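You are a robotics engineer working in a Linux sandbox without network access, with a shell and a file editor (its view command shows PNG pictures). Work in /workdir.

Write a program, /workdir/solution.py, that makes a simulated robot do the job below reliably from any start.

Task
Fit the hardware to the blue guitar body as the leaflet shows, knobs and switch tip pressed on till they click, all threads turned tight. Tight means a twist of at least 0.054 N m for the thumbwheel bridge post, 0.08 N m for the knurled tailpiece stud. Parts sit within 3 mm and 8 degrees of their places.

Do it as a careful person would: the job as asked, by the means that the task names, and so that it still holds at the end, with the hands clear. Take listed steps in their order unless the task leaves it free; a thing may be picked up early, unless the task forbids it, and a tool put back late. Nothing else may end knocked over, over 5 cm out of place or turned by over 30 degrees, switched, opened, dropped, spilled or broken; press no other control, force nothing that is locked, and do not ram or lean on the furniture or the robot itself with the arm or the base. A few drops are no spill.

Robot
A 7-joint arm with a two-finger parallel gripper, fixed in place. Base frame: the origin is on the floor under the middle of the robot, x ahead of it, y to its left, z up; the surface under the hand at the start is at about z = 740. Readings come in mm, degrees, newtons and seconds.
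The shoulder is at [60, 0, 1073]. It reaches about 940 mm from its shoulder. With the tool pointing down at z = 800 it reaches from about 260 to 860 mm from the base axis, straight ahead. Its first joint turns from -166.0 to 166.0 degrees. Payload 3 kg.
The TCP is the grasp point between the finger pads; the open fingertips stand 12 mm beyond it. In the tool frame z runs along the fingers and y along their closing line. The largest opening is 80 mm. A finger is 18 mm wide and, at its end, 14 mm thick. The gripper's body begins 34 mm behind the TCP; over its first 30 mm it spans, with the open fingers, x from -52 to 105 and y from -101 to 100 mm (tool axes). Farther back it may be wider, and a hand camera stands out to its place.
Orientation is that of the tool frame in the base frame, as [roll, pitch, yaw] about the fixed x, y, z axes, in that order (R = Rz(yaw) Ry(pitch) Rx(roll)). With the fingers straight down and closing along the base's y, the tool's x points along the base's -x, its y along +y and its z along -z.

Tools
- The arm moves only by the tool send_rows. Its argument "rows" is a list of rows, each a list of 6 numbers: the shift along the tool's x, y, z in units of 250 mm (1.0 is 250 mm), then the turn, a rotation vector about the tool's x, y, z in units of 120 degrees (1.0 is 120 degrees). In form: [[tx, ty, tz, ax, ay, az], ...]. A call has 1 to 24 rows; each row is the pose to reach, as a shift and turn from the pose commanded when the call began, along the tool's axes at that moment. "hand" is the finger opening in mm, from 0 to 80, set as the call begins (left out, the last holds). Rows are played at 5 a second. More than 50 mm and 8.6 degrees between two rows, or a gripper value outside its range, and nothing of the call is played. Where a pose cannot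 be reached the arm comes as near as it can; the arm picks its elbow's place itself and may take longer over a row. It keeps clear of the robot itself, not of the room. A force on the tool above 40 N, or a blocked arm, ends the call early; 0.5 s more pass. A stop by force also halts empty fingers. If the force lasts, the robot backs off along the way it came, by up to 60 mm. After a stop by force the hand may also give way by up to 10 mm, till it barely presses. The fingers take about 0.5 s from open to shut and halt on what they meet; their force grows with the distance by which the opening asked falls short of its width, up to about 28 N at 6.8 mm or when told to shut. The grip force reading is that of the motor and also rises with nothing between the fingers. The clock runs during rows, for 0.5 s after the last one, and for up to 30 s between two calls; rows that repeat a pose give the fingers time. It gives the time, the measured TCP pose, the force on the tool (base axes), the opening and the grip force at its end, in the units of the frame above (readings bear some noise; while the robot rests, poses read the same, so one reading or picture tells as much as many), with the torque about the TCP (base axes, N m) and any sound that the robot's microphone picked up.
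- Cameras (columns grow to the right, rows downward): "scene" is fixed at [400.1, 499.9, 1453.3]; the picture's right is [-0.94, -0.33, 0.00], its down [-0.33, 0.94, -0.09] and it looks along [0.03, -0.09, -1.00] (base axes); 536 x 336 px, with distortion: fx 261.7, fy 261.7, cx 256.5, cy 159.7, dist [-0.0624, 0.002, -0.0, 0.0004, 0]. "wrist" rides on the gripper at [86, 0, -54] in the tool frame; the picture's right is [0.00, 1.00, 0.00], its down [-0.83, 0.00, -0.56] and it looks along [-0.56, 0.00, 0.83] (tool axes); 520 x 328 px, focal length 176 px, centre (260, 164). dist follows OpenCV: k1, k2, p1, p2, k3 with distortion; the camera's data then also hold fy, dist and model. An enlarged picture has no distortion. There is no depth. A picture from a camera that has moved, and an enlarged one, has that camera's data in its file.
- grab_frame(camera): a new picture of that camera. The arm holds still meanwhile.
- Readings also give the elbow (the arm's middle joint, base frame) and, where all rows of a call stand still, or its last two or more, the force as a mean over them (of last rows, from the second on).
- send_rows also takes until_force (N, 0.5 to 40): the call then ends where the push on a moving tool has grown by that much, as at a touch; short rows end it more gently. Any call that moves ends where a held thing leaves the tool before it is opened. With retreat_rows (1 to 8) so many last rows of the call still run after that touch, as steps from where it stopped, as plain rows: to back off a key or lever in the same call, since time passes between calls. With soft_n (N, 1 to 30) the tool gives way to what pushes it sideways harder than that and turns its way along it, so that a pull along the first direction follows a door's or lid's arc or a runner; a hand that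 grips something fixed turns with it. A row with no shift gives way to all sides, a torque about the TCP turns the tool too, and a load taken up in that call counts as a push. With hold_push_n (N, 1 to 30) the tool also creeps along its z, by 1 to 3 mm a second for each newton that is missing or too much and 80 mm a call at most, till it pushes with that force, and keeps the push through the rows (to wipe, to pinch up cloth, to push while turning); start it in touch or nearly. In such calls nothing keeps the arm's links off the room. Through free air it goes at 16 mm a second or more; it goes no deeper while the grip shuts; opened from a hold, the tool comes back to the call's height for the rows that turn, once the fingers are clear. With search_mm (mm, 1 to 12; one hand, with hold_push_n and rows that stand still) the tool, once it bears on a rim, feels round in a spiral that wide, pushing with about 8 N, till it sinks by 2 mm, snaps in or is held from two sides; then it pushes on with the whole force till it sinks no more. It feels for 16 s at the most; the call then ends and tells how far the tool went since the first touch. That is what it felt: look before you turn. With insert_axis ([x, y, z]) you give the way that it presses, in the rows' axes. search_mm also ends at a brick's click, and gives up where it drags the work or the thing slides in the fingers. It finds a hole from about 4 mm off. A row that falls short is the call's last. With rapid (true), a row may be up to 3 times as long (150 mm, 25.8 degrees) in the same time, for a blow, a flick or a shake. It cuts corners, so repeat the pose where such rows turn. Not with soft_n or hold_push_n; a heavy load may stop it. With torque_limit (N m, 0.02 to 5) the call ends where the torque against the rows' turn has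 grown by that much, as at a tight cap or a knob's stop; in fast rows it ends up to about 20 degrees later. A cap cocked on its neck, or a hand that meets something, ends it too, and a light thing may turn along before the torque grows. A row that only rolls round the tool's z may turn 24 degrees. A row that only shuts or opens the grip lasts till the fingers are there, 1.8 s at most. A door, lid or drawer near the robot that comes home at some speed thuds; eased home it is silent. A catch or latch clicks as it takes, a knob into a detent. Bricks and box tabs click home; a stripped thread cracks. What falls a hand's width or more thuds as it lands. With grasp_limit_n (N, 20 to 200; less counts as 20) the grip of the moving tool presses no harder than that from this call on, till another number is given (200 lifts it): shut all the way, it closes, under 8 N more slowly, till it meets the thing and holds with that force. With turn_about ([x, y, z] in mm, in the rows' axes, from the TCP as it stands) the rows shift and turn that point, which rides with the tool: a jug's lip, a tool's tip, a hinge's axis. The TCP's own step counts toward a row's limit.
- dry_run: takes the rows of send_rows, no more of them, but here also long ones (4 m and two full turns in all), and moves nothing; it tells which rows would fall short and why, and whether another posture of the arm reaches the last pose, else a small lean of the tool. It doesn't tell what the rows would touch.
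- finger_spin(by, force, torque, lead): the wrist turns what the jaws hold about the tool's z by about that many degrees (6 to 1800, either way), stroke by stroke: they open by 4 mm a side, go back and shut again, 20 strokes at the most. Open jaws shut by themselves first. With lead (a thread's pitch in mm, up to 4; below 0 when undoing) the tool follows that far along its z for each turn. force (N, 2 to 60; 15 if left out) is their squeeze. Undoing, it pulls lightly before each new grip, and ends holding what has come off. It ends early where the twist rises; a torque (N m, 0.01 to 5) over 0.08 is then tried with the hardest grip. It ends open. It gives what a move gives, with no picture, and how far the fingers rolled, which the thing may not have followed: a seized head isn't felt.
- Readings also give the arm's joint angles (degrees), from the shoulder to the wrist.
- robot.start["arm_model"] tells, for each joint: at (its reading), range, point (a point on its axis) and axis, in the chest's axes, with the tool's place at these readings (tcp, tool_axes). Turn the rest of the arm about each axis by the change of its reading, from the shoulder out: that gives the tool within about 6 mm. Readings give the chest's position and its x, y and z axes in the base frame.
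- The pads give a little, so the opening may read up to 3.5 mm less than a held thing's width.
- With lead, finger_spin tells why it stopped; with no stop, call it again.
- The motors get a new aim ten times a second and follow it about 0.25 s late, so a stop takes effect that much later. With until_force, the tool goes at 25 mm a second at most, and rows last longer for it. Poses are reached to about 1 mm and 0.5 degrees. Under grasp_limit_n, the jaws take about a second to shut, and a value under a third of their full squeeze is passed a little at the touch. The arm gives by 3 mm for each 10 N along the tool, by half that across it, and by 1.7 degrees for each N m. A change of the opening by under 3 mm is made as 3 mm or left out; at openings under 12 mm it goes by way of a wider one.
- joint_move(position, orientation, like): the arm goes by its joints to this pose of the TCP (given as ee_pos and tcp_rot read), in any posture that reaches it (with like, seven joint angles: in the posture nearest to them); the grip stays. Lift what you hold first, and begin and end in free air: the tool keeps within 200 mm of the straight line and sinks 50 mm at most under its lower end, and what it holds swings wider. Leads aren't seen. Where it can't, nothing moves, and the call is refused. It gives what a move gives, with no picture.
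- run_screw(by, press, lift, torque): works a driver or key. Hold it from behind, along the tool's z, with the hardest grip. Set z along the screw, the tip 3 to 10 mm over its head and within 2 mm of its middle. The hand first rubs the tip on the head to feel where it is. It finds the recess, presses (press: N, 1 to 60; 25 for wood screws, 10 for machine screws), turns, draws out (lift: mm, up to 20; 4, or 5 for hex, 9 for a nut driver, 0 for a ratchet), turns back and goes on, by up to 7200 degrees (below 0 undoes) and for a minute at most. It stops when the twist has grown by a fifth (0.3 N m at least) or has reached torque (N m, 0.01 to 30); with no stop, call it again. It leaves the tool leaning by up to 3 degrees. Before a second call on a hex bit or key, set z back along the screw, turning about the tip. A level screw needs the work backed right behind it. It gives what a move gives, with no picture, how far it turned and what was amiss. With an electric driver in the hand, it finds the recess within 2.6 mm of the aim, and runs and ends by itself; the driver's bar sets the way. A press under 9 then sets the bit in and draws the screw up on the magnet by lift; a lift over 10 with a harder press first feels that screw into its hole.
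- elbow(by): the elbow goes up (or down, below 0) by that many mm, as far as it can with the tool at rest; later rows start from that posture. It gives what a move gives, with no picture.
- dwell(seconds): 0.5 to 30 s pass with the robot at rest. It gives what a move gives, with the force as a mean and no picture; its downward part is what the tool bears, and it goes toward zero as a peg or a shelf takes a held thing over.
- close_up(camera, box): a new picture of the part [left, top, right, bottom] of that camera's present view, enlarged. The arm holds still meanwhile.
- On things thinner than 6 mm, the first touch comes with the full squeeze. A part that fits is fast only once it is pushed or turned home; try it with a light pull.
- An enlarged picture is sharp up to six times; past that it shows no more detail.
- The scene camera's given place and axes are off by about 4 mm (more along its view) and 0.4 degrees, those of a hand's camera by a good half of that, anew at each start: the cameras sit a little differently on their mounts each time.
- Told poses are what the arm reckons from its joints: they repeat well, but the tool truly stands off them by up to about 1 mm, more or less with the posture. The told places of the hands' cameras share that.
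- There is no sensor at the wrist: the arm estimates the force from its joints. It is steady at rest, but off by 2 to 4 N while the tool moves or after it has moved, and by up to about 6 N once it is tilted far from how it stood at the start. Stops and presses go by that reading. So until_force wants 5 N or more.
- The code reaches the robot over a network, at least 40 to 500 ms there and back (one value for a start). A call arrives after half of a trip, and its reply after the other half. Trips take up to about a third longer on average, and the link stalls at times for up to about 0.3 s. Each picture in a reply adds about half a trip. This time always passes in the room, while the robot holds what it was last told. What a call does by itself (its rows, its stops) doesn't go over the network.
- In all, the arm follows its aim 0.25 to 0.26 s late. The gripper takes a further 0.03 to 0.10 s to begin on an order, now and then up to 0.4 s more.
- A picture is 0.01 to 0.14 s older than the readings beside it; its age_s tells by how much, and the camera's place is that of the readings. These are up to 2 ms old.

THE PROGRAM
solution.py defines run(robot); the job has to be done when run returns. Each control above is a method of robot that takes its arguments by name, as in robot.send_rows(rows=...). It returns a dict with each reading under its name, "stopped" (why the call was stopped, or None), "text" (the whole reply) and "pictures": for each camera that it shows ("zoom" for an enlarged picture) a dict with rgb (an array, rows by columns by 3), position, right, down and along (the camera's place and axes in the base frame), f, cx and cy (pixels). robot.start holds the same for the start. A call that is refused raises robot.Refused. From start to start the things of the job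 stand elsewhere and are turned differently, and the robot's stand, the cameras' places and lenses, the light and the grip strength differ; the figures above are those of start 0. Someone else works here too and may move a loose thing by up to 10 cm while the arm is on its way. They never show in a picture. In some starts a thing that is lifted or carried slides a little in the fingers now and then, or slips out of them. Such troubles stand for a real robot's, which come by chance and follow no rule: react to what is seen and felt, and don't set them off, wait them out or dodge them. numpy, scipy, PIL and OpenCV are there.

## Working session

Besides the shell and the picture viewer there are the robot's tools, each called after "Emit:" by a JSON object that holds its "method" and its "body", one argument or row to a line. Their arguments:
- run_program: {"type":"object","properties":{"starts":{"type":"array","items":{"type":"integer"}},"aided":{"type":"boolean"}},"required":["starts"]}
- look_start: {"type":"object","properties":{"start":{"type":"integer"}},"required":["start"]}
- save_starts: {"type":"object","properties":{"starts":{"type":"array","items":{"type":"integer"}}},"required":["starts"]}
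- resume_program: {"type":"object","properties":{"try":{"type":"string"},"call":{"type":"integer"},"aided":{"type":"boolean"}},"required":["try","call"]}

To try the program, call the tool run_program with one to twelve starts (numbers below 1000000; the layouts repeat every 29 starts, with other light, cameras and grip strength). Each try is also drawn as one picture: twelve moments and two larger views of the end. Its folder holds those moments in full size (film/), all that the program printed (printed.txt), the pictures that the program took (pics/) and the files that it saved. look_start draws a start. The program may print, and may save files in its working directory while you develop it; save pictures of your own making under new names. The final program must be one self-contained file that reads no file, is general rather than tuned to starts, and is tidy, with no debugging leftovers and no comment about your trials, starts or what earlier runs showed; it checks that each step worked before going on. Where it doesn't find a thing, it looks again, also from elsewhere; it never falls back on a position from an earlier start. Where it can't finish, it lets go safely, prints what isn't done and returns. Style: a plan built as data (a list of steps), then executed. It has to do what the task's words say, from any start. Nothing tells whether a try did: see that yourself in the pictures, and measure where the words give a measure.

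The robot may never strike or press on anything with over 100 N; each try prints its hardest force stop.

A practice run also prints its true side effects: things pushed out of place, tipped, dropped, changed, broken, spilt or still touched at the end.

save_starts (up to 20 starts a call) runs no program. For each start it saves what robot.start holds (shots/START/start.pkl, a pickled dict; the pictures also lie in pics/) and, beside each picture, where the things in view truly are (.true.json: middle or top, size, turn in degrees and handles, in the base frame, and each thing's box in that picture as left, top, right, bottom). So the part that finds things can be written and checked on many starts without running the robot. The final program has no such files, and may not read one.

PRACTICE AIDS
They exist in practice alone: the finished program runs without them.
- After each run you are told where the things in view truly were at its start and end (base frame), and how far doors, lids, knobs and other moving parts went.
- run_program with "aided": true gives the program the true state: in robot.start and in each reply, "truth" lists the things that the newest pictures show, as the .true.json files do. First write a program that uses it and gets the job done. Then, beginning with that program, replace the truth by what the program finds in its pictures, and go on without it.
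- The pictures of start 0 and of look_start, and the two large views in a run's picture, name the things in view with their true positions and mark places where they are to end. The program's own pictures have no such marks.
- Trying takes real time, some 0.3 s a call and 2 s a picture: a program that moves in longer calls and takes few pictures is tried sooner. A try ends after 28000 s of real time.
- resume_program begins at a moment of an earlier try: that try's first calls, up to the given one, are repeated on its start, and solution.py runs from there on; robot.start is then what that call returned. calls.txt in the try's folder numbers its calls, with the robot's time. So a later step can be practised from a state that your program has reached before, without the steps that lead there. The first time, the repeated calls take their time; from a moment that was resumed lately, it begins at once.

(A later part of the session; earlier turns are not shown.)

```bash
cd /workdir; ls; wc -l src/*.py dev/*.py
```

```text
dev
pics
runs
shots
solution.py
src
start0
  207 src/10_geometry.py
  138 src/20_models.py
   54 src/25_kinds.py
  208 src/30_vision.py
  136 src/35_colour.py
  188 src/40_bench.py
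  280 src/50_arm.py
   51 dev/ba.py
   26 dev/base0.py
   44 dev/collect.py
   47 dev/collect2.py
   29 dev/devrun.py
   45 dev/exp1.py
   21 dev/exp2.py
   36 dev/exp3.py
   28 dev/exp4.py
   60 dev/expbase.py
   32 dev/lib.py
   14 dev/pio.py
   10 dev/t_furn.py
   24 dev/train0.py
   31 dev/train1.py
   22 dev/train2.py
    8 dev/truth.py
 1739 total
```

```bash
cd /workdir; cat src/10_geometry.py src/20_models.py src/25_kinds.py
```

```text
import functools
import itertools
from dataclasses import dataclass

import cv2
import numpy as np
from scipy import ndimage
from scipy.spatial import ConvexHull, Delaunay
from scipy.spatial.transform import Rotation

# ---------------------------------------------------------------------------
# Geometry: poses are 4 x 4 matrices, lengths are mm, angles are degrees.
# ---------------------------------------------------------------------------

X, Y, Z = np.eye(3)


def pose(at=(0, 0, 0), axes=np.eye(3)):
    matrix = np.eye(4)
    matrix[:3, :3], matrix[:3, 3] = axes, at
    return matrix


def shift(x=0.0, y=0.0, z=0.0):
    return pose((x, y, z))


def turn(axis, degrees=1.0):
    return pose(axes=Rotation.from_rotvec(np.asarray(axis, float) * degrees, degrees=True).as_matrix())


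def inverse(matrix):
    return pose(-matrix[:3, :3].T @ matrix[:3, 3], matrix[:3, :3].T)


def apply(matrix, points):
    return np.asarray(points, float) @ matrix[:3, :3].T + matrix[:3, 3]


def rotation_vector(matrix):
    return Rotation.from_matrix(matrix[:3, :3]).as_rotvec(degrees=True)


def unit(vectors):
    return vectors / np.maximum(np.linalg.norm(vectors, axis=-1, keepdims=True), 1e-9)


def angle_between(a, b):
    return float(np.degrees(np.arccos(np.clip(unit(a) @ unit(b), -1, 1))))


def heading(vector):
    return float(np.degrees(np.arctan2(vector[1], vector[0])))


def tilt_of(matrix):
    return angle_between(matrix[:3, 2], Z)


def swing(start, end):
    """The shortest turn that takes one direction to another."""
    axis = np.cross(start, end)
    if np.linalg.norm(axis) < 1e-6:
        axis = np.cross(start, X if abs(start[0]) < 0.9 else Y)
    return turn(unit(axis), angle_between(start, end))


def circle(radius, x=0.0, y=0.0, sides=None, phase=0.0):
    sides = sides or (16 if radius < 4.2 else 32)
    angles = np.radians(phase) + np.arange(sides) * 2 * np.pi / sides
    return np.c_[x + radius * np.cos(angles), y + radius * np.sin(angles)]


def rectangle(width, length, corner=0.0, x=0.0, y=0.0):
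    steps = np.linspace(0, 90, 9 if corner > 4 else 5) if corner else [45]
    return np.array([(x + sx * (width / 2 - corner) + corner * np.cos(np.radians(90 * k + a)),
                      y + sy * (length / 2 - corner) + corner * np.sin(np.radians(90 * k + a)))
                     for k, (sx, sy) in enumerate([(1, 1), (-1, 1), (-1, -1), (1, -1)]) for a in steps])


def level(outline, z):
    return np.c_[outline, np.full(len(outline), float(z))]


def slab(outline, bottom, top):
    return np.vstack([level(outline, bottom), level(outline, top)])


def box(centre, *reach):
    """The corners of a box that reaches so far along each axis."""
    return centre + np.array(list(itertools.product(*[(-r, r) for r in reach])), float)


def lathe(*profile, x=0.0, y=0.0):
    """A convex body of revolution from (radius, height) pairs."""
    sides = len(circle(max(radius for radius, _ in profile)))
    return np.vstack([level(circle(radius, x, y, sides), z) for radius, z in profile])


class Solid:
    """A convex piece of one material."""

    def __init__(self, points, material=None):
        self.points, self.material = np.asarray(points, float), material
        self.hull = ConvexHull(self.points)
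        self.planes = np.unique(np.round(self.hull.equations, 6), axis=0)
        self.centre = (self.points.min(0) + self.points.max(0)) / 2
        self.radius = np.linalg.norm(self.points - self.centre, axis=1).max()

    def depth_of(self, points):
        """How far each point lies inside (negative: outside)."""
        return -(points @ self.planes[:, :3].T + self.planes[:, 3]).max(1)

    def hides(self, points, eye, slack=0.15):
        """Which points the piece covers when seen from the eye."""
        rays = eye - points
        near = np.linalg.norm(np.cross(unit(rays), self.centre - points), axis=1) < self.radius
        height = points[near] @ self.planes[:, :3].T + self.planes[:, 3] + slack
        rate = rays[near] @ self.planes[:, :3].T
        crossing = -height / np.where(np.abs(rate) < 1e-9, 1e-9, rate)
        enter = np.where(rate <= -1e-9, crossing, 0).max(1, initial=0)
        leave = np.where(rate > -1e-9, crossing, 1).min(1, initial=1)
        near[near] = enter < leave
        return near


class Shape:
    """Convex solids and flat markings, sampled along their edges and over their faces."""

    def __init__(self, solids, markings=(), spacing=1.37):
        self.solids = [Solid(*solid) for solid in solids]
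        self.markings = markings
        segments = [segment for solid in self.solids for segment in self._edges(solid)]
        for outline, normal, _ in markings:
            segments += [(a, b, normal, normal, True) for a, b in zip(outline, np.roll(outline, 1, 0))]
        samples = []
        for a, b, first, second, sharp in segments:
            length = np.linalg.norm(b - a)
            count = int(np.ceil(length / spacing))
            samples += [(*(a + (b - a) * (k + 0.5) / count), *((b - a) / length), *first, *second,
                         sharp, length / count) for k in range(count)]
        samples = np.array(samples)
        at, first, second = samples[:, :3], samples[:, 6:9], samples[:, 9:12]
        outward, across = 0.1 * unit(first + second), 0.1 * unit(first - second)
        buried = self.contains(at + outward + 2 * across) & self.contains(at + outward - 2 * across)
        seam = ~self.contains(at + outward) & (self.contains(at + across) | self.contains(at - across))
        samples = samples[~buried & ~seam]
        self.at, self.tangent = samples[:, :3], samples[:, 3:6]
        self.first, self.second = samples[:, 6:9], samples[:, 9:12]
        self.sharp, self.length = samples[:, 12] > 0, samples[:, 13]
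        self.corners = np.vstack([solid.points for solid in self.solids] + [m[0] for m in markings])
        self.centre = (self.corners.min(0) + self.corners.max(0)) / 2
        self.radius = np.linalg.norm(self.corners - self.centre, axis=1).max()

    @staticmethod
    def _edges(solid):
        hull, edges = solid.hull, {}
        for face, (corners, neighbours) in enumerate(zip(hull.simplices, hull.neighbors)):
            for k, other in enumerate(neighbours):
                first, second = hull.equations[face, :3], hull.equations[other, :3]
                if face < other and first @ second < 0.9999:
                    a, b = sorted(np.delete(corners, k))
                    if np.linalg.norm(solid.points[a] - solid.points[b]) > 1e-3:
                        edges[a, b] = (solid.points[a], solid.points[b], first, second, first @ second < 0.85)
        return [edges[key] for key in sorted(edges)]

    def contains(self, points):
        inside = np.zeros(len(points), bool)
        for solid in self.solids:
            inside |= solid.depth_of(points) > 0.005
        return inside

    def hides(self, points, eye):
        hidden = np.zeros(len(points), bool)
        for solid in self.solids:
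            hidden |= solid.hides(points, eye)
        return hidden

    def visible_edges(self, eye):
        """Indices of the edge samples that show from an eye point in the shape's frame."""
        rays = eye - self.at
        first, second = (rays * self.first).sum(1) > 0, (rays * self.second).sum(1) > 0
        chosen = np.flatnonzero((first != second) | (self.sharp & first))
        return chosen[~self.hides(self.at[chosen], eye)]


@dataclass(eq=False)
class Thing:
    """A shape at a place."""

    shape: Shape
    place: np.ndarray
    name: str = ""

    @property
    def centre(self):
        return apply(self.place, self.shape.centre)

    @property
    def corners(self):
        return apply(self.place, self.shape.corners)

    def hides(self, points, eye):
        if not (np.linalg.norm(np.cross(unit(eye - points), self.centre - points), axis=1) < self.shape.radius).any():
            return np.zeros(len(points), bool)
        back = inverse(self.place)
        return self.shape.hides(apply(back, points), apply(back, eye))


# ---------------------------------------------------------------------------
# What the things look like. A part's frame has z up and its origin under its middle.
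# ---------------------------------------------------------------------------

def humbucker(colour):
    solids = [(slab(rectangle(38, 70, 2), 0, 10), None), (slab(rectangle(37.5, 69.5, 5), 10, 25.5), "black")]
    solids += [(slab(rectangle(18.8, 69.6, 9.39, x=x), 25.5, 27.3), colour) for x in (-9.5, 9.5)]
    poles = [(level(circle(2.2, x, 10.2 * k - 25.5), 27.6), Z, "chrome") for x in (-9.5, 9.5) for k in range(6)]
    return Shape(solids, poles)


def pickup_ring():
    rim = rectangle(49, 91, 2.5)
    solids = []
    for side in (1, -1):
        end = np.vstack([rim[rim[:, 1] * side > 0], [[24.5, 36.2 * side], [-24.5, 36.2 * side]]])
        solids += [(slab(end, 0, 7), "cream"), (slab(rectangle(4.5, 72.4, x=22.25 * side), 0, 7), "cream")]
    return Shape(solids)


def bridge_post():
    return Shape([(lathe((1.6, 0), (2.4, 2), (2.4, 8)), "chrome"), (lathe((8.35, 8), (8.35, 12)), "chrome"),
                  (lathe((2, 12), (2, 23), (1.05, 24.1)), "chrome")])


def tailpiece_stud():
    return Shape([(lathe((3.05, 0), (3.95, 2.5), (3.95, 9)), "gold"), (lathe((7.3, 9), (7.3, 10.3)), "gold"),
                  (lathe((3.6, 10.3), (3.6, 17.4)), "gold"), (lathe((7.4, 17.4), (7.4, 23.4)), "gold")])


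def bridge():
    saddles = [(np.vstack([level(rectangle(8.6, 8, y=y), 9), level(rectangle(0.6, 8, y=y), 12.6)]), "chrome")
               for y in 10.35 * np.arange(6) - 25.9]
    holes = [(level(circle(2.5, 0, y), 9), Z, None) for y in (-37, 37)]
    return Shape([(slab(rectangle(14, 88, 6.99), 0, 9), "chrome"), *saddles], holes)


def tailpiece():
    """The slots open towards +x."""
    bar = np.vstack([slab(rectangle(17.7, 63.4), 0, 8), level(rectangle(16.6, 63), 10), level(rectangle(14, 62), 11.4),
                     level(rectangle(10, 60), 12)])
    hook = ([(-8.9, 31.7), (8.9, 31.7), (8.9, 35.3), (5.7, 36.8), (-8.9, 36.8)],
            [(-8.9, 36.8), (-4.6, 36.8), (-4.6, 45.1), (-8.9, 45.1)],
            [(-8.9, 45.1), (5.7, 45.1), (8.9, 46.6), (8.9, 50.5), (-6.2, 50.5), (-8.9, 47.5)])
    return Shape([(bar, "gold")] + [(slab(np.array(piece) * (1, side), 0, 5.3), "gold") for piece in hook for side in (1, -1)])


def knob(colour):
    return Shape([(lathe((12.4, 0), (12.4, 13), (11.7, 14)), colour)], [(level(circle(8.1), 14.2), Z, "chrome")])


def switch_washer():
    return Shape([(lathe((16.9, 0), (16.9, 1.6)), "cream")], [(level(circle(6.3), 1.6), Z, None)])


def switch_tip():
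    return Shape([(lathe((4.9, 0), (5.05, 13), (4.05, 16.1), (0.5, 17)), "orange")])


@functools.lru_cache(maxsize=64)
def fingers(opening):
    """Both fingers in the tool's frame."""
    def bar(*sections):
        return np.array([(side * half, y + opening / 2, z) for half, inner, outer, z in sections
                         for side in (1, -1) for y in (inner, outer)])
    pieces = [(bar((6.2, 0.01, 8.6, 12), (8.7, 0.01, 8.55, 9.9), (8.8, 0.01, 8, -5.3)), "black"),
              (bar((6.2, 8.62, 13.3, 12), (8.7, 8.57, 13.35, 9.9), (8.8, 8.02, 13.4, -5.3)), "chrome"),
              (bar((8.6, 6.95, 14.6, -5.32), (10.7, 16.25, 24, -22.5)), "chrome"),
              (bar((10.7, 16.25, 24, -22.52), (10.7, 16.25, 24.2, -34)), "chrome")]
    return Shape([(points * (1, side, 1), material) for points, material in pieces for side in (1, -1)])


# The guitar's frame lies in its top face, with x towards the neck.
BRIDGE_CAVITY, NECK_CAVITY = (-6.5, 0), (88.5, 0)
POST_BUSHINGS, STUD_BUSHINGS = ((-48.5, 37), (-48.5, -37)), ((-96.5, 41), (-96.5, -41))
VOLUME_SHAFTS, TONE_SHAFTS = ((-46.5, -82), (-68.6, -126)), ((-118.5, -82), (-140.6, -122))
SWITCH = (138.5, 92)


def guitar_top():
    markings = [(level(rectangle(40, 72, x=x), 0), Z, None) for x, _ in (BRIDGE_CAVITY, NECK_CAVITY)]
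    for bushings, radii in ((POST_BUSHINGS, (2.45, 5.0)), (STUD_BUSHINGS, (3.9, 6.6))):
        markings += [(level(circle(radius, *at), 0.1), Z, None) for at in bushings for radius in radii]
    solids = []
    for x, y in VOLUME_SHAFTS + TONE_SHAFTS:
        solids += [(slab(circle(6.7, x, y, 6), 0, 2), "chrome"), (lathe((2.8, 2), (2.8, 11.2), (2, 12), x=x, y=y), "gold")]
    x, y = SWITCH
    solids += [(lathe((5.9, 0), (5.9, 3.5), (4.85, 5), x=x, y=y), "chrome"),
               (lathe((1.95, 5), (1.95, 17), (1.2, 18), x=x, y=y), "chrome")]
    return Shape(solids, markings)


GUITAR_OUTLINE = np.array([
    (-216, 5), (-213, 50), (-207, 80), (-197, 104), (-180, 128), (-155, 146), (-130, 154), (-105, 156), (-80, 153),
    (-50, 142), (-20, 127), (10, 114), (35, 105), (50, 103), (65, 106), (100, 116), (130, 122), (160, 125), (185, 121),
    (205, 112), (215, 101), (216, 91), (210, 84), (185, 75), (168, 65), (161, 52), (167, 38), (168, 29), (143, 29),
    (119, 29), (119, -29), (136, -29), (152, -29), (141, -44), (137, -54), (141, -63), (155, -75), (175, -84),
    (184, -93), (181, -104), (170, -113), (150, -119), (130, -121), (107, -119), (80, -112), (55, -107), (40, -106),
    (25, -110), (5, -122), (-20, -137), (-50, -148), (-80, -155), (-105, -157), (-130, -154), (-155, -144),
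    (-180, -123), (-197, -96), (-208, -65), (-214, -30)], float)
GUITAR_HEIGHT = 44


def guitar_body():
    contour = GUITAR_OUTLINE.astype(np.float32)
    triangles = [corners for corners in GUITAR_OUTLINE[Delaunay(GUITAR_OUTLINE).simplices]
                 if cv2.pointPolygonTest(contour, tuple(corners.mean(0)), True) > 0.01]
    solids = [(slab(corners, -GUITAR_HEIGHT, 0), "blue") for corners in triangles]
    solids.append((slab(rectangle(73, 58, x=155.5), -GUITAR_HEIGHT, -16), "bare wood"))
    markings = [(level(rectangle(40, 72, x=x), 0), Z, "bare wood") for x, _ in (BRIDGE_CAVITY, NECK_CAVITY)]
    for a, b in zip(GUITAR_OUTLINE, np.roll(GUITAR_OUTLINE, 1, 0)):
        inward = 2.5 * unit(b - a) @ [[0, 1], [-1, 0]]
        markings.append((level(np.array([a, b, b + inward, a + inward]), 0), Z, "cream"))
    return Shape(solids, markings, spacing=4.1)


def bridge_board():
    holes = [(level(circle(radius, x, -20), 17), Z, "black") for x, radius in ((-51, 2.7), (-17, 2.7), (17, 4.3), (51, 4.3))]
    return Shape([(slab(rectangle(150, 280, 8), 0, 9), "walnut"), (slab(rectangle(135, 26, y=-20), 9, 17), "maple"),
                  (slab(rectangle(100, 30, y=70), 9, 17), "walnut")], holes, spacing=2.9)


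def pickup_board():
    return Shape([(slab(rectangle(150, 280, 8), 0, 9), "walnut"), (lathe((10, 9), (10, 17), x=-30, y=-108), "walnut"),
                  (lathe((6, 17), (6, 21), x=-30, y=-108), "maple"), (lathe((1.7, 9), (1.7, 19), x=35, y=-108), "maple")],
                 spacing=2.9)


def mat(width, depth):
    return Shape([(slab(rectangle(width, depth), -1, 0), "mat")], spacing=50)


def leaflet():
    """Its frame is under the middle of its lower edge, and it leans back towards +y."""
    sheet = [(x, y + depth, z) for x in (-212, 212) for y, z in ((0, 2), (150, 260)) for depth in (0, 3)]
    return Shape([(np.array(sheet, float), "paper")], spacing=4.1)


def leanings(*tilts):
    """Attitudes of a round part: for each tilt, a group with that tilt in all directions."""
    return [[turn(Z, yaw) @ turn(Y, tilt)
             for yaw in np.linspace(0, 360, int(14 * np.sin(np.radians(tilt))) + 1, endpoint=False)] for tilt in tilts]


def headings(span, *rolls, step=7.5):
    """Attitudes of a long part: for each roll about its long axis, a group at all yaws."""
    return [[turn(Z, yaw) @ turn(Y, roll) for yaw in np.arange(0, 360 if roll % 180 else span, step)] for roll in rolls]


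ROUND = leanings(0, 25, 49, 70, 90, 120, 150, 180)


@dataclass(eq=False)
class Kind:
    """A sort of part: how it looks, how it may lie and how it is held."""

    name: str
    count: int
    shape: Shape
    attitudes: list

    @property
    def round(self):
        return self.attitudes is ROUND

    def area(self):
        """About how many square mm it covers."""
        spots = lattice((55, 55, 0), 1.0)
        return float(self.shape.hides(spots - 9 * Z, np.array([3000, 0, 9000])).sum())

    def length(self):
        """About how many mm of its edges show."""
        return self.shape.length[self.shape.visible_edges(np.array([60, 0, 150]))].sum()


KINDS = {kind.name: kind for kind in [
    Kind("cream humbucker", 1, humbucker("cream"), headings(180, 0, 20, 90)),
    Kind("black humbucker", 1, humbucker("black"), headings(180, 0, 20, 90)),
    Kind("ring", 2, pickup_ring(), headings(180, 0, step=5)),
    Kind("tailpiece", 1, tailpiece(), headings(360, 0, 90, 180, 270, step=6)),
    Kind("bridge", 1, bridge(), headings(180, 0, 30, 90, 180, step=6)),
    Kind("washer", 1, switch_washer(), ROUND),
    Kind("gold knob", 2, knob("amber"), ROUND),
    Kind("black knob", 2, knob("black"), ROUND),
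    Kind("stud", 2, tailpiece_stud(), ROUND),
    Kind("post", 2, bridge_post(), ROUND),
    Kind("tip", 1, switch_tip(), ROUND),
]}
```

```bash
cd /workdir; cat src/30_vision.py src/35_colour.py
```

```text
# ---------------------------------------------------------------------------
# Pictures, and fitting shapes to their edges.
# ---------------------------------------------------------------------------

class View:
    """A picture with its camera, and the things that the hand puts in the line of sight."""

    def __init__(self, rgb, camera, focal, middle, screens=()):
        self.rgb, self.camera, self.focal, self.middle, self.screens = rgb, camera, focal, middle, list(screens)
        self.smooth = cv2.GaussianBlur(rgb.astype(np.float32), (0, 0), 0.8)
        self.size = np.array(rgb.shape[1::-1])

    @classmethod
    def of(cls, picture, correction=np.eye(4), screens=()):
        rgb, focal, middle = picture["rgb"], picture["f"], np.array([picture["cx"], picture["cy"]]) - 0.5
        if picture.get("dist") is not None:
            lens, ideal = (np.array([[focal, 0, middle[0]], [0, f, middle[1]], [0, 0, 1]]) for f in (picture["fy"], focal))
            rgb = cv2.undistort(rgb, lens, np.asarray(picture["dist"], float), None, ideal)
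        axes = Rotation.from_matrix(np.c_[picture["right"], picture["down"], picture["along"]]).as_matrix()
        return cls(rgb, pose(picture["position"], axes) @ correction, focal, middle, screens)

    def levelled(self, points, scale):
        """The view turned to look straight down on some points at scale pixels per mm, and which pixels it fills."""
        camera = pose(self.eye, np.diag([1.0, -1, -1]))
        local = apply(inverse(camera), points)
        focal = scale * local[:, 2].mean()
        pixels = focal * local[:, :2] / np.maximum(local[:, 2:], local[:, 2].mean() / 2)
        middle, size = -pixels.min(0), np.ptp(pixels, axis=0).astype(int) + 2
        rays = np.dstack([(np.indices(size).T - middle) / focal, np.ones(size[::-1])]) * (1, -1, -1)
        source = self.project(self.eye + 100 * rays)[0]
        finer = self.focal / self.project(points.mean(0))[1] / scale
        rgb = cv2.GaussianBlur(self.rgb, (0, 0), float(np.clip(0.4 * finer, 0.3, 4)))
        rgb = cv2.remap(rgb, source.astype(np.float32), None, cv2.INTER_LINEAR, borderMode=cv2.BORDER_REPLICATE)
        return View(rgb, camera, focal, middle, self.screens), self.inside(source, 0)

    @property
    def eye(self):
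        return self.camera[:3, 3]

    def project(self, points):
        local = (points - self.eye) @ self.camera[:3, :3]
        depth = np.maximum(local[..., 2], 1.0)
        return self.middle + self.focal * local[..., :2] / depth[..., None], depth

    def rays(self, pixels):
        flat = (np.asarray(pixels, float) - self.middle) / self.focal
        return np.concatenate([flat, np.ones_like(flat[..., :1])], -1) @ self.camera[:3, :3].T

    def on_level(self, pixels, z):
        rays = self.rays(pixels)
        return self.eye + rays * ((z - self.eye[2]) / np.minimum(rays[..., 2:], -1e-3))

    def inside(self, pixels, margin=2):
        return ((pixels > margin) & (pixels < self.size - 1 - margin)).all(-1)

    def unscreened(self, points, screens=()):
        clear = np.ones(len(points), bool)
        for thing in [*self.screens, *screens]:
            clear &= ~thing.hides(points, self.eye)
        return clear

    def outline(self, shape, place, screens=()):
        """The shape's visible edge samples: indices, pixels, normals and pixels per mm."""
        chosen = shape.visible_edges(apply(inverse(place), self.eye))
        points = apply(place, shape.at[chosen])
        pixels, depth = self.project(points)
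        along = self.project(points + 0.1 * shape.tangent[chosen] @ place[:3, :3].T)[0] - pixels
        scale = self.focal / depth
        keep = self.inside(pixels) & (np.linalg.norm(along, axis=1) > 0.02 * scale)
        keep[keep] = self.unscreened(points[keep], screens)
        return chosen[keep], pixels[keep], unit(along[keep]) @ [[0, 1], [-1, 0]], scale[keep]

    def contrast(self, pixels, normals, reach):
        """How strongly the colour steps across each sample, at every pixel within reach."""
        steps = np.arange(-reach - 1, reach + 2)[:, None]
        line = pixels[:, None] + steps * normals[:, None]
        side = (normals @ [[0, 1], [-1, 0]])[:, None]
        left, centre, right = (
            cv2.remap(self.smooth, (line + k * side).astype(np.float32), None, cv2.INTER_LINEAR,
                      borderMode=cv2.BORDER_REPLICATE) for k in (-1.5, 0, 1.5))
        colour = (left + centre + right) / 3
        across = np.linalg.norm(colour[:, 2:] - colour[:, :-2], axis=2) / 2
        lengthwise = np.linalg.norm(right - left, axis=2)[:, 1:-1] / 3
        return np.maximum(across - lengthwise, 0) / (colour.mean((1, 2))[:, None] + 40)

    def match(self, shape, place, reach, screens=()):
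        """Pairs the shape's edge samples with picture edges up to reach mm away."""
        chosen, pixels, normals, scale = self.outline(shape, place, screens)
        if not len(chosen):
            return chosen, pixels, normals, scale, np.zeros(0)
        span = int(np.clip(np.ceil(reach * np.median(scale)), 2, 40)) + 1
        contrast = self.contrast(pixels, normals, span)
        before, middle, after = contrast[:, :-2], contrast[:, 1:-1], contrast[:, 2:]
        offsets = np.arange(1 - span, span)
        strength = middle ** 2 / (middle ** 2 + EDGE_CONTRAST ** 2) * ((middle >= before) & (middle >= after))
        best = (strength * np.sqrt(middle) * np.exp(-1.5 * (offsets / span) ** 2)).argmax(1)
        pick = np.arange(len(best)), best
        bend = np.maximum(2 * middle[pick] - before[pick] - after[pick], 1e-9)
        found = offsets[best] + np.clip((after[pick] - before[pick]) / (2 * bend), -0.5, 0.5)
        return chosen, pixels + found[:, None] * normals, normals, scale, strength[pick] * shape.length[chosen]

    def misfit(self, points, found, normals, scale):
        """Distances (mm) from projected points to their matched edges, and gradients by the points."""
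        pixels, depth = self.project(points)
        slope = np.c_[normals, -(normals * (pixels - self.middle)).sum(1) / self.focal]
        gradient = slope @ self.camera[:3, :3].T * (self.focal / depth / scale)[:, None]
        return ((pixels - found) * normals).sum(1) / scale, gradient


EDGE_CONTRAST = 0.04


def nudge(place, step, pivot):
    """Shifts a pose by step[:3] and turns it by the rotation vector step[3:] about a pivot."""
    return pose(pivot + step[:3]) @ turn(step[3:]) @ pose(-pivot) @ place


def fit(shape, place, views, reaches=(2.0, 1.5, 1.0, 0.7, 0.5, 0.4), give=(30, 30, 30, 30, 30, 30), screens=()):
    """Moves a shape onto its edges in the views; give is how freely it shifts and turns (base axes)."""
    start, stiffness = place, np.diag(0.2 / np.square(give))
    for reach in reaches:
        matches = [(view, view.match(shape, place, reach, screens)) for view in views]
        for _ in range(3):
            pivot = apply(place, shape.centre)
            moved = np.r_[pivot - apply(start, shape.centre), rotation_vector(place @ inverse(start))]
            normal, pull = stiffness.copy(), stiffness @ moved
            for view, (chosen, found, normals, scale, weight) in matches:
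                points = apply(place, shape.at[chosen])
                error, gradient = view.misfit(points, found, normals, scale)
                rows = np.c_[gradient, np.radians(np.cross(points - pivot, gradient))]
                weight = weight / (1 + (error / np.maximum(0.5 * reach, 0.7 / scale)) ** 2) ** 2
                normal += rows.T @ (rows * weight[:, None])
                pull += rows.T @ (weight * error)
            place = nudge(place, -np.linalg.solve(normal, pull), pivot)
    return place


def edge_support(shape, place, views, screens=(), slack=0.3):
    """The length of the shape's visible edges that the views bear out, and their whole length."""
    borne = whole = 0.0
    for view in views:
        chosen, found, normals, scale, weight = view.match(shape, place, slack, screens)
        error = view.misfit(apply(place, shape.at[chosen]), found, normals, scale)[0]
        borne += (weight * np.exp(-0.5 * (error / np.maximum(slack, 0.8 / scale)) ** 2)).sum()
        whole += shape.length[chosen].sum()
    return borne, whole


class EdgeMap:
    """A view's edges by direction, widened so that roughly placed shapes can be scored on them."""

    DIRECTIONS = 8

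    def __init__(self, view, near, grain):
        self.view = view
        scale = view.focal / view.project(near)[1]
        size = np.round(view.size * min(1.0, 3.0 / grain / scale)).astype(int)
        image = cv2.GaussianBlur(cv2.resize(view.rgb.astype(np.float32), size, interpolation=cv2.INTER_AREA), (0, 0), 0.8)
        dx, dy = (cv2.Sobel(image, cv2.CV_32F, *order, scale=1 / 8) for order in ((1, 0), (0, 1)))
        xx, xy, yy = (dx * dx).sum(2), (dx * dy).sum(2), (dy * dy).sum(2)
        brightness = cv2.blur(image.mean(2), (5, 5)) + 40
        self.size = np.round(view.size * min(1.0, 1.5 / grain / scale)).astype(int)
        layers = []
        for angle in np.arange(self.DIRECTIONS) * np.pi / self.DIRECTIONS:
            c, s = np.float32(np.cos(angle)), np.float32(np.sin(angle))
            across = np.maximum(c * c * xx + 2 * c * s * xy + s * s * yy, 0)
            contrast = np.maximum(np.sqrt(across) - 1.5 * np.sqrt(np.maximum(xx + yy - across, 0)), 0) / brightness
            layer = contrast ** 2 / (contrast ** 2 + EDGE_CONTRAST ** 2) * (across / (xx + yy + 1e-6))
            layer = cv2.resize(cv2.dilate(layer, np.ones((3, 3))), self.size, interpolation=cv2.INTER_AREA)
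            layers.append(cv2.GaussianBlur(layer, (0, 0), 0.6) - 0.3)
        self.layers = np.array(layers)

    def cells(self, pixels):
        return (pixels + 0.5) * self.size / self.view.size - 0.5

    def scores(self, shape, place, offsets):
        """The shape's score at each offset from a place."""
        chosen, pixels, normals, _ = self.view.outline(shape, place)
        layers = np.round(np.arctan2(normals[:, 1], normals[:, 0]) * self.DIRECTIONS / np.pi).astype(int) % self.DIRECTIONS
        weights = shape.length[chosen]
        centre = apply(place, shape.centre)
        moves = self.cells(self.view.project(centre + offsets)[0]) - self.cells(self.view.project(centre)[0])
        low, high = np.floor(moves.min(0)).astype(int), np.ceil(moves.max(0)).astype(int) + 1
        pad = int(max(np.abs(low).max(), np.abs(high).max())) + 1
        if getattr(self, "pad", -1) < pad:
            self.pad, self.padded = pad, np.pad(self.layers, ((0, 0), (pad, pad), (pad, pad)))
        windows = np.lib.stride_tricks.sliding_window_view(self.padded, (high - low)[::-1], (1, 2))
        column, row = (np.round(self.cells(pixels)).astype(int) + low + self.pad).T
        total = np.tensordot(weights.astype(np.float32), windows[layers, row, column], 1)
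        return ndimage.map_coordinates(total, (moves - low).T[::-1], order=1, mode="nearest")


def lattice(reach, step):
    """Offsets out to the given reach along each axis."""
    axes = [np.arange(-np.floor(r / step), np.floor(r / step) + 1) * step for r in reach]
    return np.stack(np.meshgrid(*axes, indexing="ij"), -1).reshape(-1, 3)


def search(shape, places, views, offsets, grain=1.0, keep=1):
    """The best few of the places, each at its best offset."""
    maps = [EdgeMap(view, apply(places[0], shape.centre), grain) for view in views]
    found = []
    for place in places:
        scores = sum(edges.scores(shape, place, offsets) for edges in maps)
        found.append((scores.max(), pose(offsets[scores.argmax()]) @ place))
    return [place for _, place in sorted(found, key=lambda pair: -pair[0])[:keep]]


# ---------------------------------------------------------------------------
# Colours, and finding things by their colours and edges.
# ---------------------------------------------------------------------------

# Each material from deep shade to glare, in a light that gives the mat the colour MAT_GREEN.
MAT_GREEN = (95, 112, 95)
COLOURS = {
    "mat": [(24, 29, 24), (42, 50, 42), (65, 76, 64), (91, 107, 90), (118, 136, 116)],
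    "walnut": [(38, 27, 20), (60, 43, 33), (90, 66, 52), (120, 90, 74), (150, 116, 98)],
    "maple": [(87, 63, 39), (140, 110, 75), (198, 162, 116), (254, 207, 152), (310, 250, 185)],
    "bare wood": [(12, 29, 38), (45, 30, 18), (76, 49, 29), (111, 78, 52), (148, 103, 68), (189, 135, 85)],
    "blue": [(13, 28, 37), (20, 45, 62), (38, 86, 128), (60, 102, 144), (104, 131, 164), (140, 156, 182), (180, 186, 204)],
    "paper": [(48, 73, 97), (106, 122, 130), (109, 103, 94), (184, 170, 156), (225, 210, 194)],
    "cream": [(99, 83, 61), (150, 132, 105), (207, 184, 148), (255, 226, 188), (320, 290, 240)],
    "black": [(20, 17, 15), (40, 36, 34), (60, 55, 52), (90, 84, 78)],
    "chrome": [(65, 60, 52), (101, 94, 84), (147, 137, 125), (207, 194, 181), (280, 262, 245), (400, 400, 400)],
    "gold": [(75, 42, 8), (102, 65, 10), (146, 104, 35), (215, 160, 54), (290, 224, 105), (380, 300, 150), (450, 380, 224)],
    "amber": [(87, 53, 10), (130, 85, 20), (182, 120, 30), (200, 140, 60), (241, 181, 112), (280, 208, 153)],
    "orange": [(90, 42, 10), (140, 68, 18), (192, 100, 32), (220, 130, 80)],
}


def greenish(rgb):
    red, green, blue = np.moveaxis(rgb.astype(float), -1, 0)
    return (green > 1.02 * red + 2) & (green > 1.02 * blue + 2)


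class Palette:
    """How like each material the colours of one camera are."""

    def __init__(self, view):
        gain = np.median(view.rgb[greenish(view.rgb)], axis=0) / MAT_GREEN
        bins = self.tint(np.indices((64, 64, 64)).reshape(3, -1).T * 4 + 1.5)
        self.tables = {None: np.ones(len(bins), np.float32)}
        for material, colours in COLOURS.items():
            distance = np.min([np.square(bins - tint).sum(1) for tint in self.tint(np.minimum(colours * gain, 255))], 0)
            self.tables[material] = 1 / (1 + np.square(distance / 4))

    @staticmethod
    def tint(rgb):
        red, green, blue = np.log(rgb + 25, dtype=np.float32).T
        return np.c_[(red - green) / 0.05, (blue - green) / 0.075, (red + 2 * green + blue) / 0.8]

    def likeness(self, material, view):
        return self.tables[material][(view.rgb.astype(np.int32) >> 2) @ (4096, 64, 1)]


def patches(view, shape, place):
    """The polygons (in 16ths of a pixel) that a shape covers in a view, with their materials, from far to near."""
    camera = inverse(view.camera) @ place
    eye = inverse(camera)[:3, 3]
    pieces = [(solid.points, solid.material)
              for solid in sorted(shape.solids, key=lambda solid: -np.square(solid.centre - eye).sum())]
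    pieces += [(outline, material) for outline, normal, material in shape.markings if normal @ (eye - outline[0]) > 0]
    for points, material in pieces:
        points = apply(camera, points)
        ahead = points[:, 2] > 20
        if not ahead.all():
            front, behind = points[ahead, None], points[~ahead]
            cuts = front + (behind - front) * (front[..., 2:] - 20) / (front[..., 2:] - behind[:, 2:])
            points = np.vstack([points[ahead], cuts.reshape(-1, 3)])
        if len(points):
            yield cv2.convexHull(np.int32(16 * (view.middle + view.focal * points[:, :2] / points[:, 2:]))), material


class ColourMap:
    """How much better each material explains a view's pixels than the things known to be there."""

    def __init__(self, view, palette, known, frame, scale):
        view, filled = view.levelled(frame, scale)
        self.view, self.palette, self.layers = view, palette, {}
        masks = {material: np.zeros(view.size[::-1], np.uint8) for material in ("mat", None)}
        for thing in [*known, *view.screens]:
            for polygon, material in patches(view, thing.shape, thing.place):
                mask = masks.setdefault(material, np.zeros_like(masks[None]))
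                cv2.fillConvexPoly(mask, polygon, 1, shift=4)
        brush = np.ones((2 * int(np.ceil(scale)) + 1,) * 2)
        self.explained = np.max([cv2.dilate(mask, brush) * palette.likeness(material, view)
                                 for material, mask in masks.items()], 0)
        self.counts = np.float32(filled & (masks["mat"] > masks[None]))

    def layer(self, material):
        if material not in self.layers:
            self.layers[material] = (self.palette.likeness(material, self.view) - self.explained) * self.counts
        return self.layers[material]

    def scores(self, shape, attitude, centres):
        """With the shape's centre at each point: the area (square mm) it explains anew, and the share of it in view."""
        middle = centres.mean(0)
        pieces = list(patches(self.view, shape, pose(middle) @ attitude @ pose(-shape.centre)))
        materials = sorted({material for _, material in pieces if material})
        corners = np.vstack([polygon[:, 0] for polygon, _ in pieces]) // 16
        low, size = corners.min(0), np.ptp(corners, axis=0) + 2
        template = np.zeros((*size[::-1], len(materials)), np.float32)
        for polygon, material in pieces:
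            cv2.fillConvexPoly(template, polygon - 16 * low, [float(material == m) for m in materials], shift=4)
        pixel, distance = self.view.project(middle)
        moves = np.round(self.view.project(centres)[0] - pixel).astype(int)
        first = moves.min(0)
        layers = np.dstack([self.layer(material) for material in materials])
        result = []
        for image, weights in ((layers, template * np.float32(distance / self.view.focal) ** 2),
                               (self.counts, template.sum(2) / max(template.sum(), 1))):
            window = cv2.warpAffine(image, np.c_[np.eye(2), -low - first], size + moves.max(0) - first,
                                    flags=cv2.INTER_NEAREST)
            result.append(cv2.matchTemplate(window, weights, cv2.TM_CCORR)[tuple((moves - first).T[::-1])])
        return np.array(result)


def colour_scores(maps, shape, attitude, centres):
    """The area explained at each centre, as a mean over the views that see it."""
    area, share = sum(colours.scores(shape, attitude, centres) for colours in maps)
    return area / np.maximum(share, 1)


def likely_places(maps, shape, attitudes, centres, count=1):
    """The places, well apart, at which a shape explains most, each with that area."""
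    scores = np.array([colour_scores(maps, shape, attitude, centres) for attitude in attitudes])
    best, found = scores.max(0), []
    for _ in range(count):
        spot = best.argmax()
        found.append((best[spot], pose(centres[spot]) @ attitudes[scores[:, spot].argmax()] @ pose(-shape.centre)))
        best[np.linalg.norm(centres - centres[spot], axis=1) < max(0.5 * shape.radius, 12)] = -np.inf
    return found


def improve(maps, shape, place, axes, steps=(12, 6, 6, 3)):
    """Turns and shifts a shape, in ever smaller steps, to where it explains most."""
    for step in steps:
        for axis in axes:
            centres = apply(place, shape.centre) + lattice((1.6, 1.6, 1.6), 0.8)
            attitudes = [pose(axes=place[:3, :3]) @ turn(axis, sign * step) for sign in (0, 1, -1)]
            place = likely_places(maps, shape, attitudes, centres)[0][1]
    return place
```

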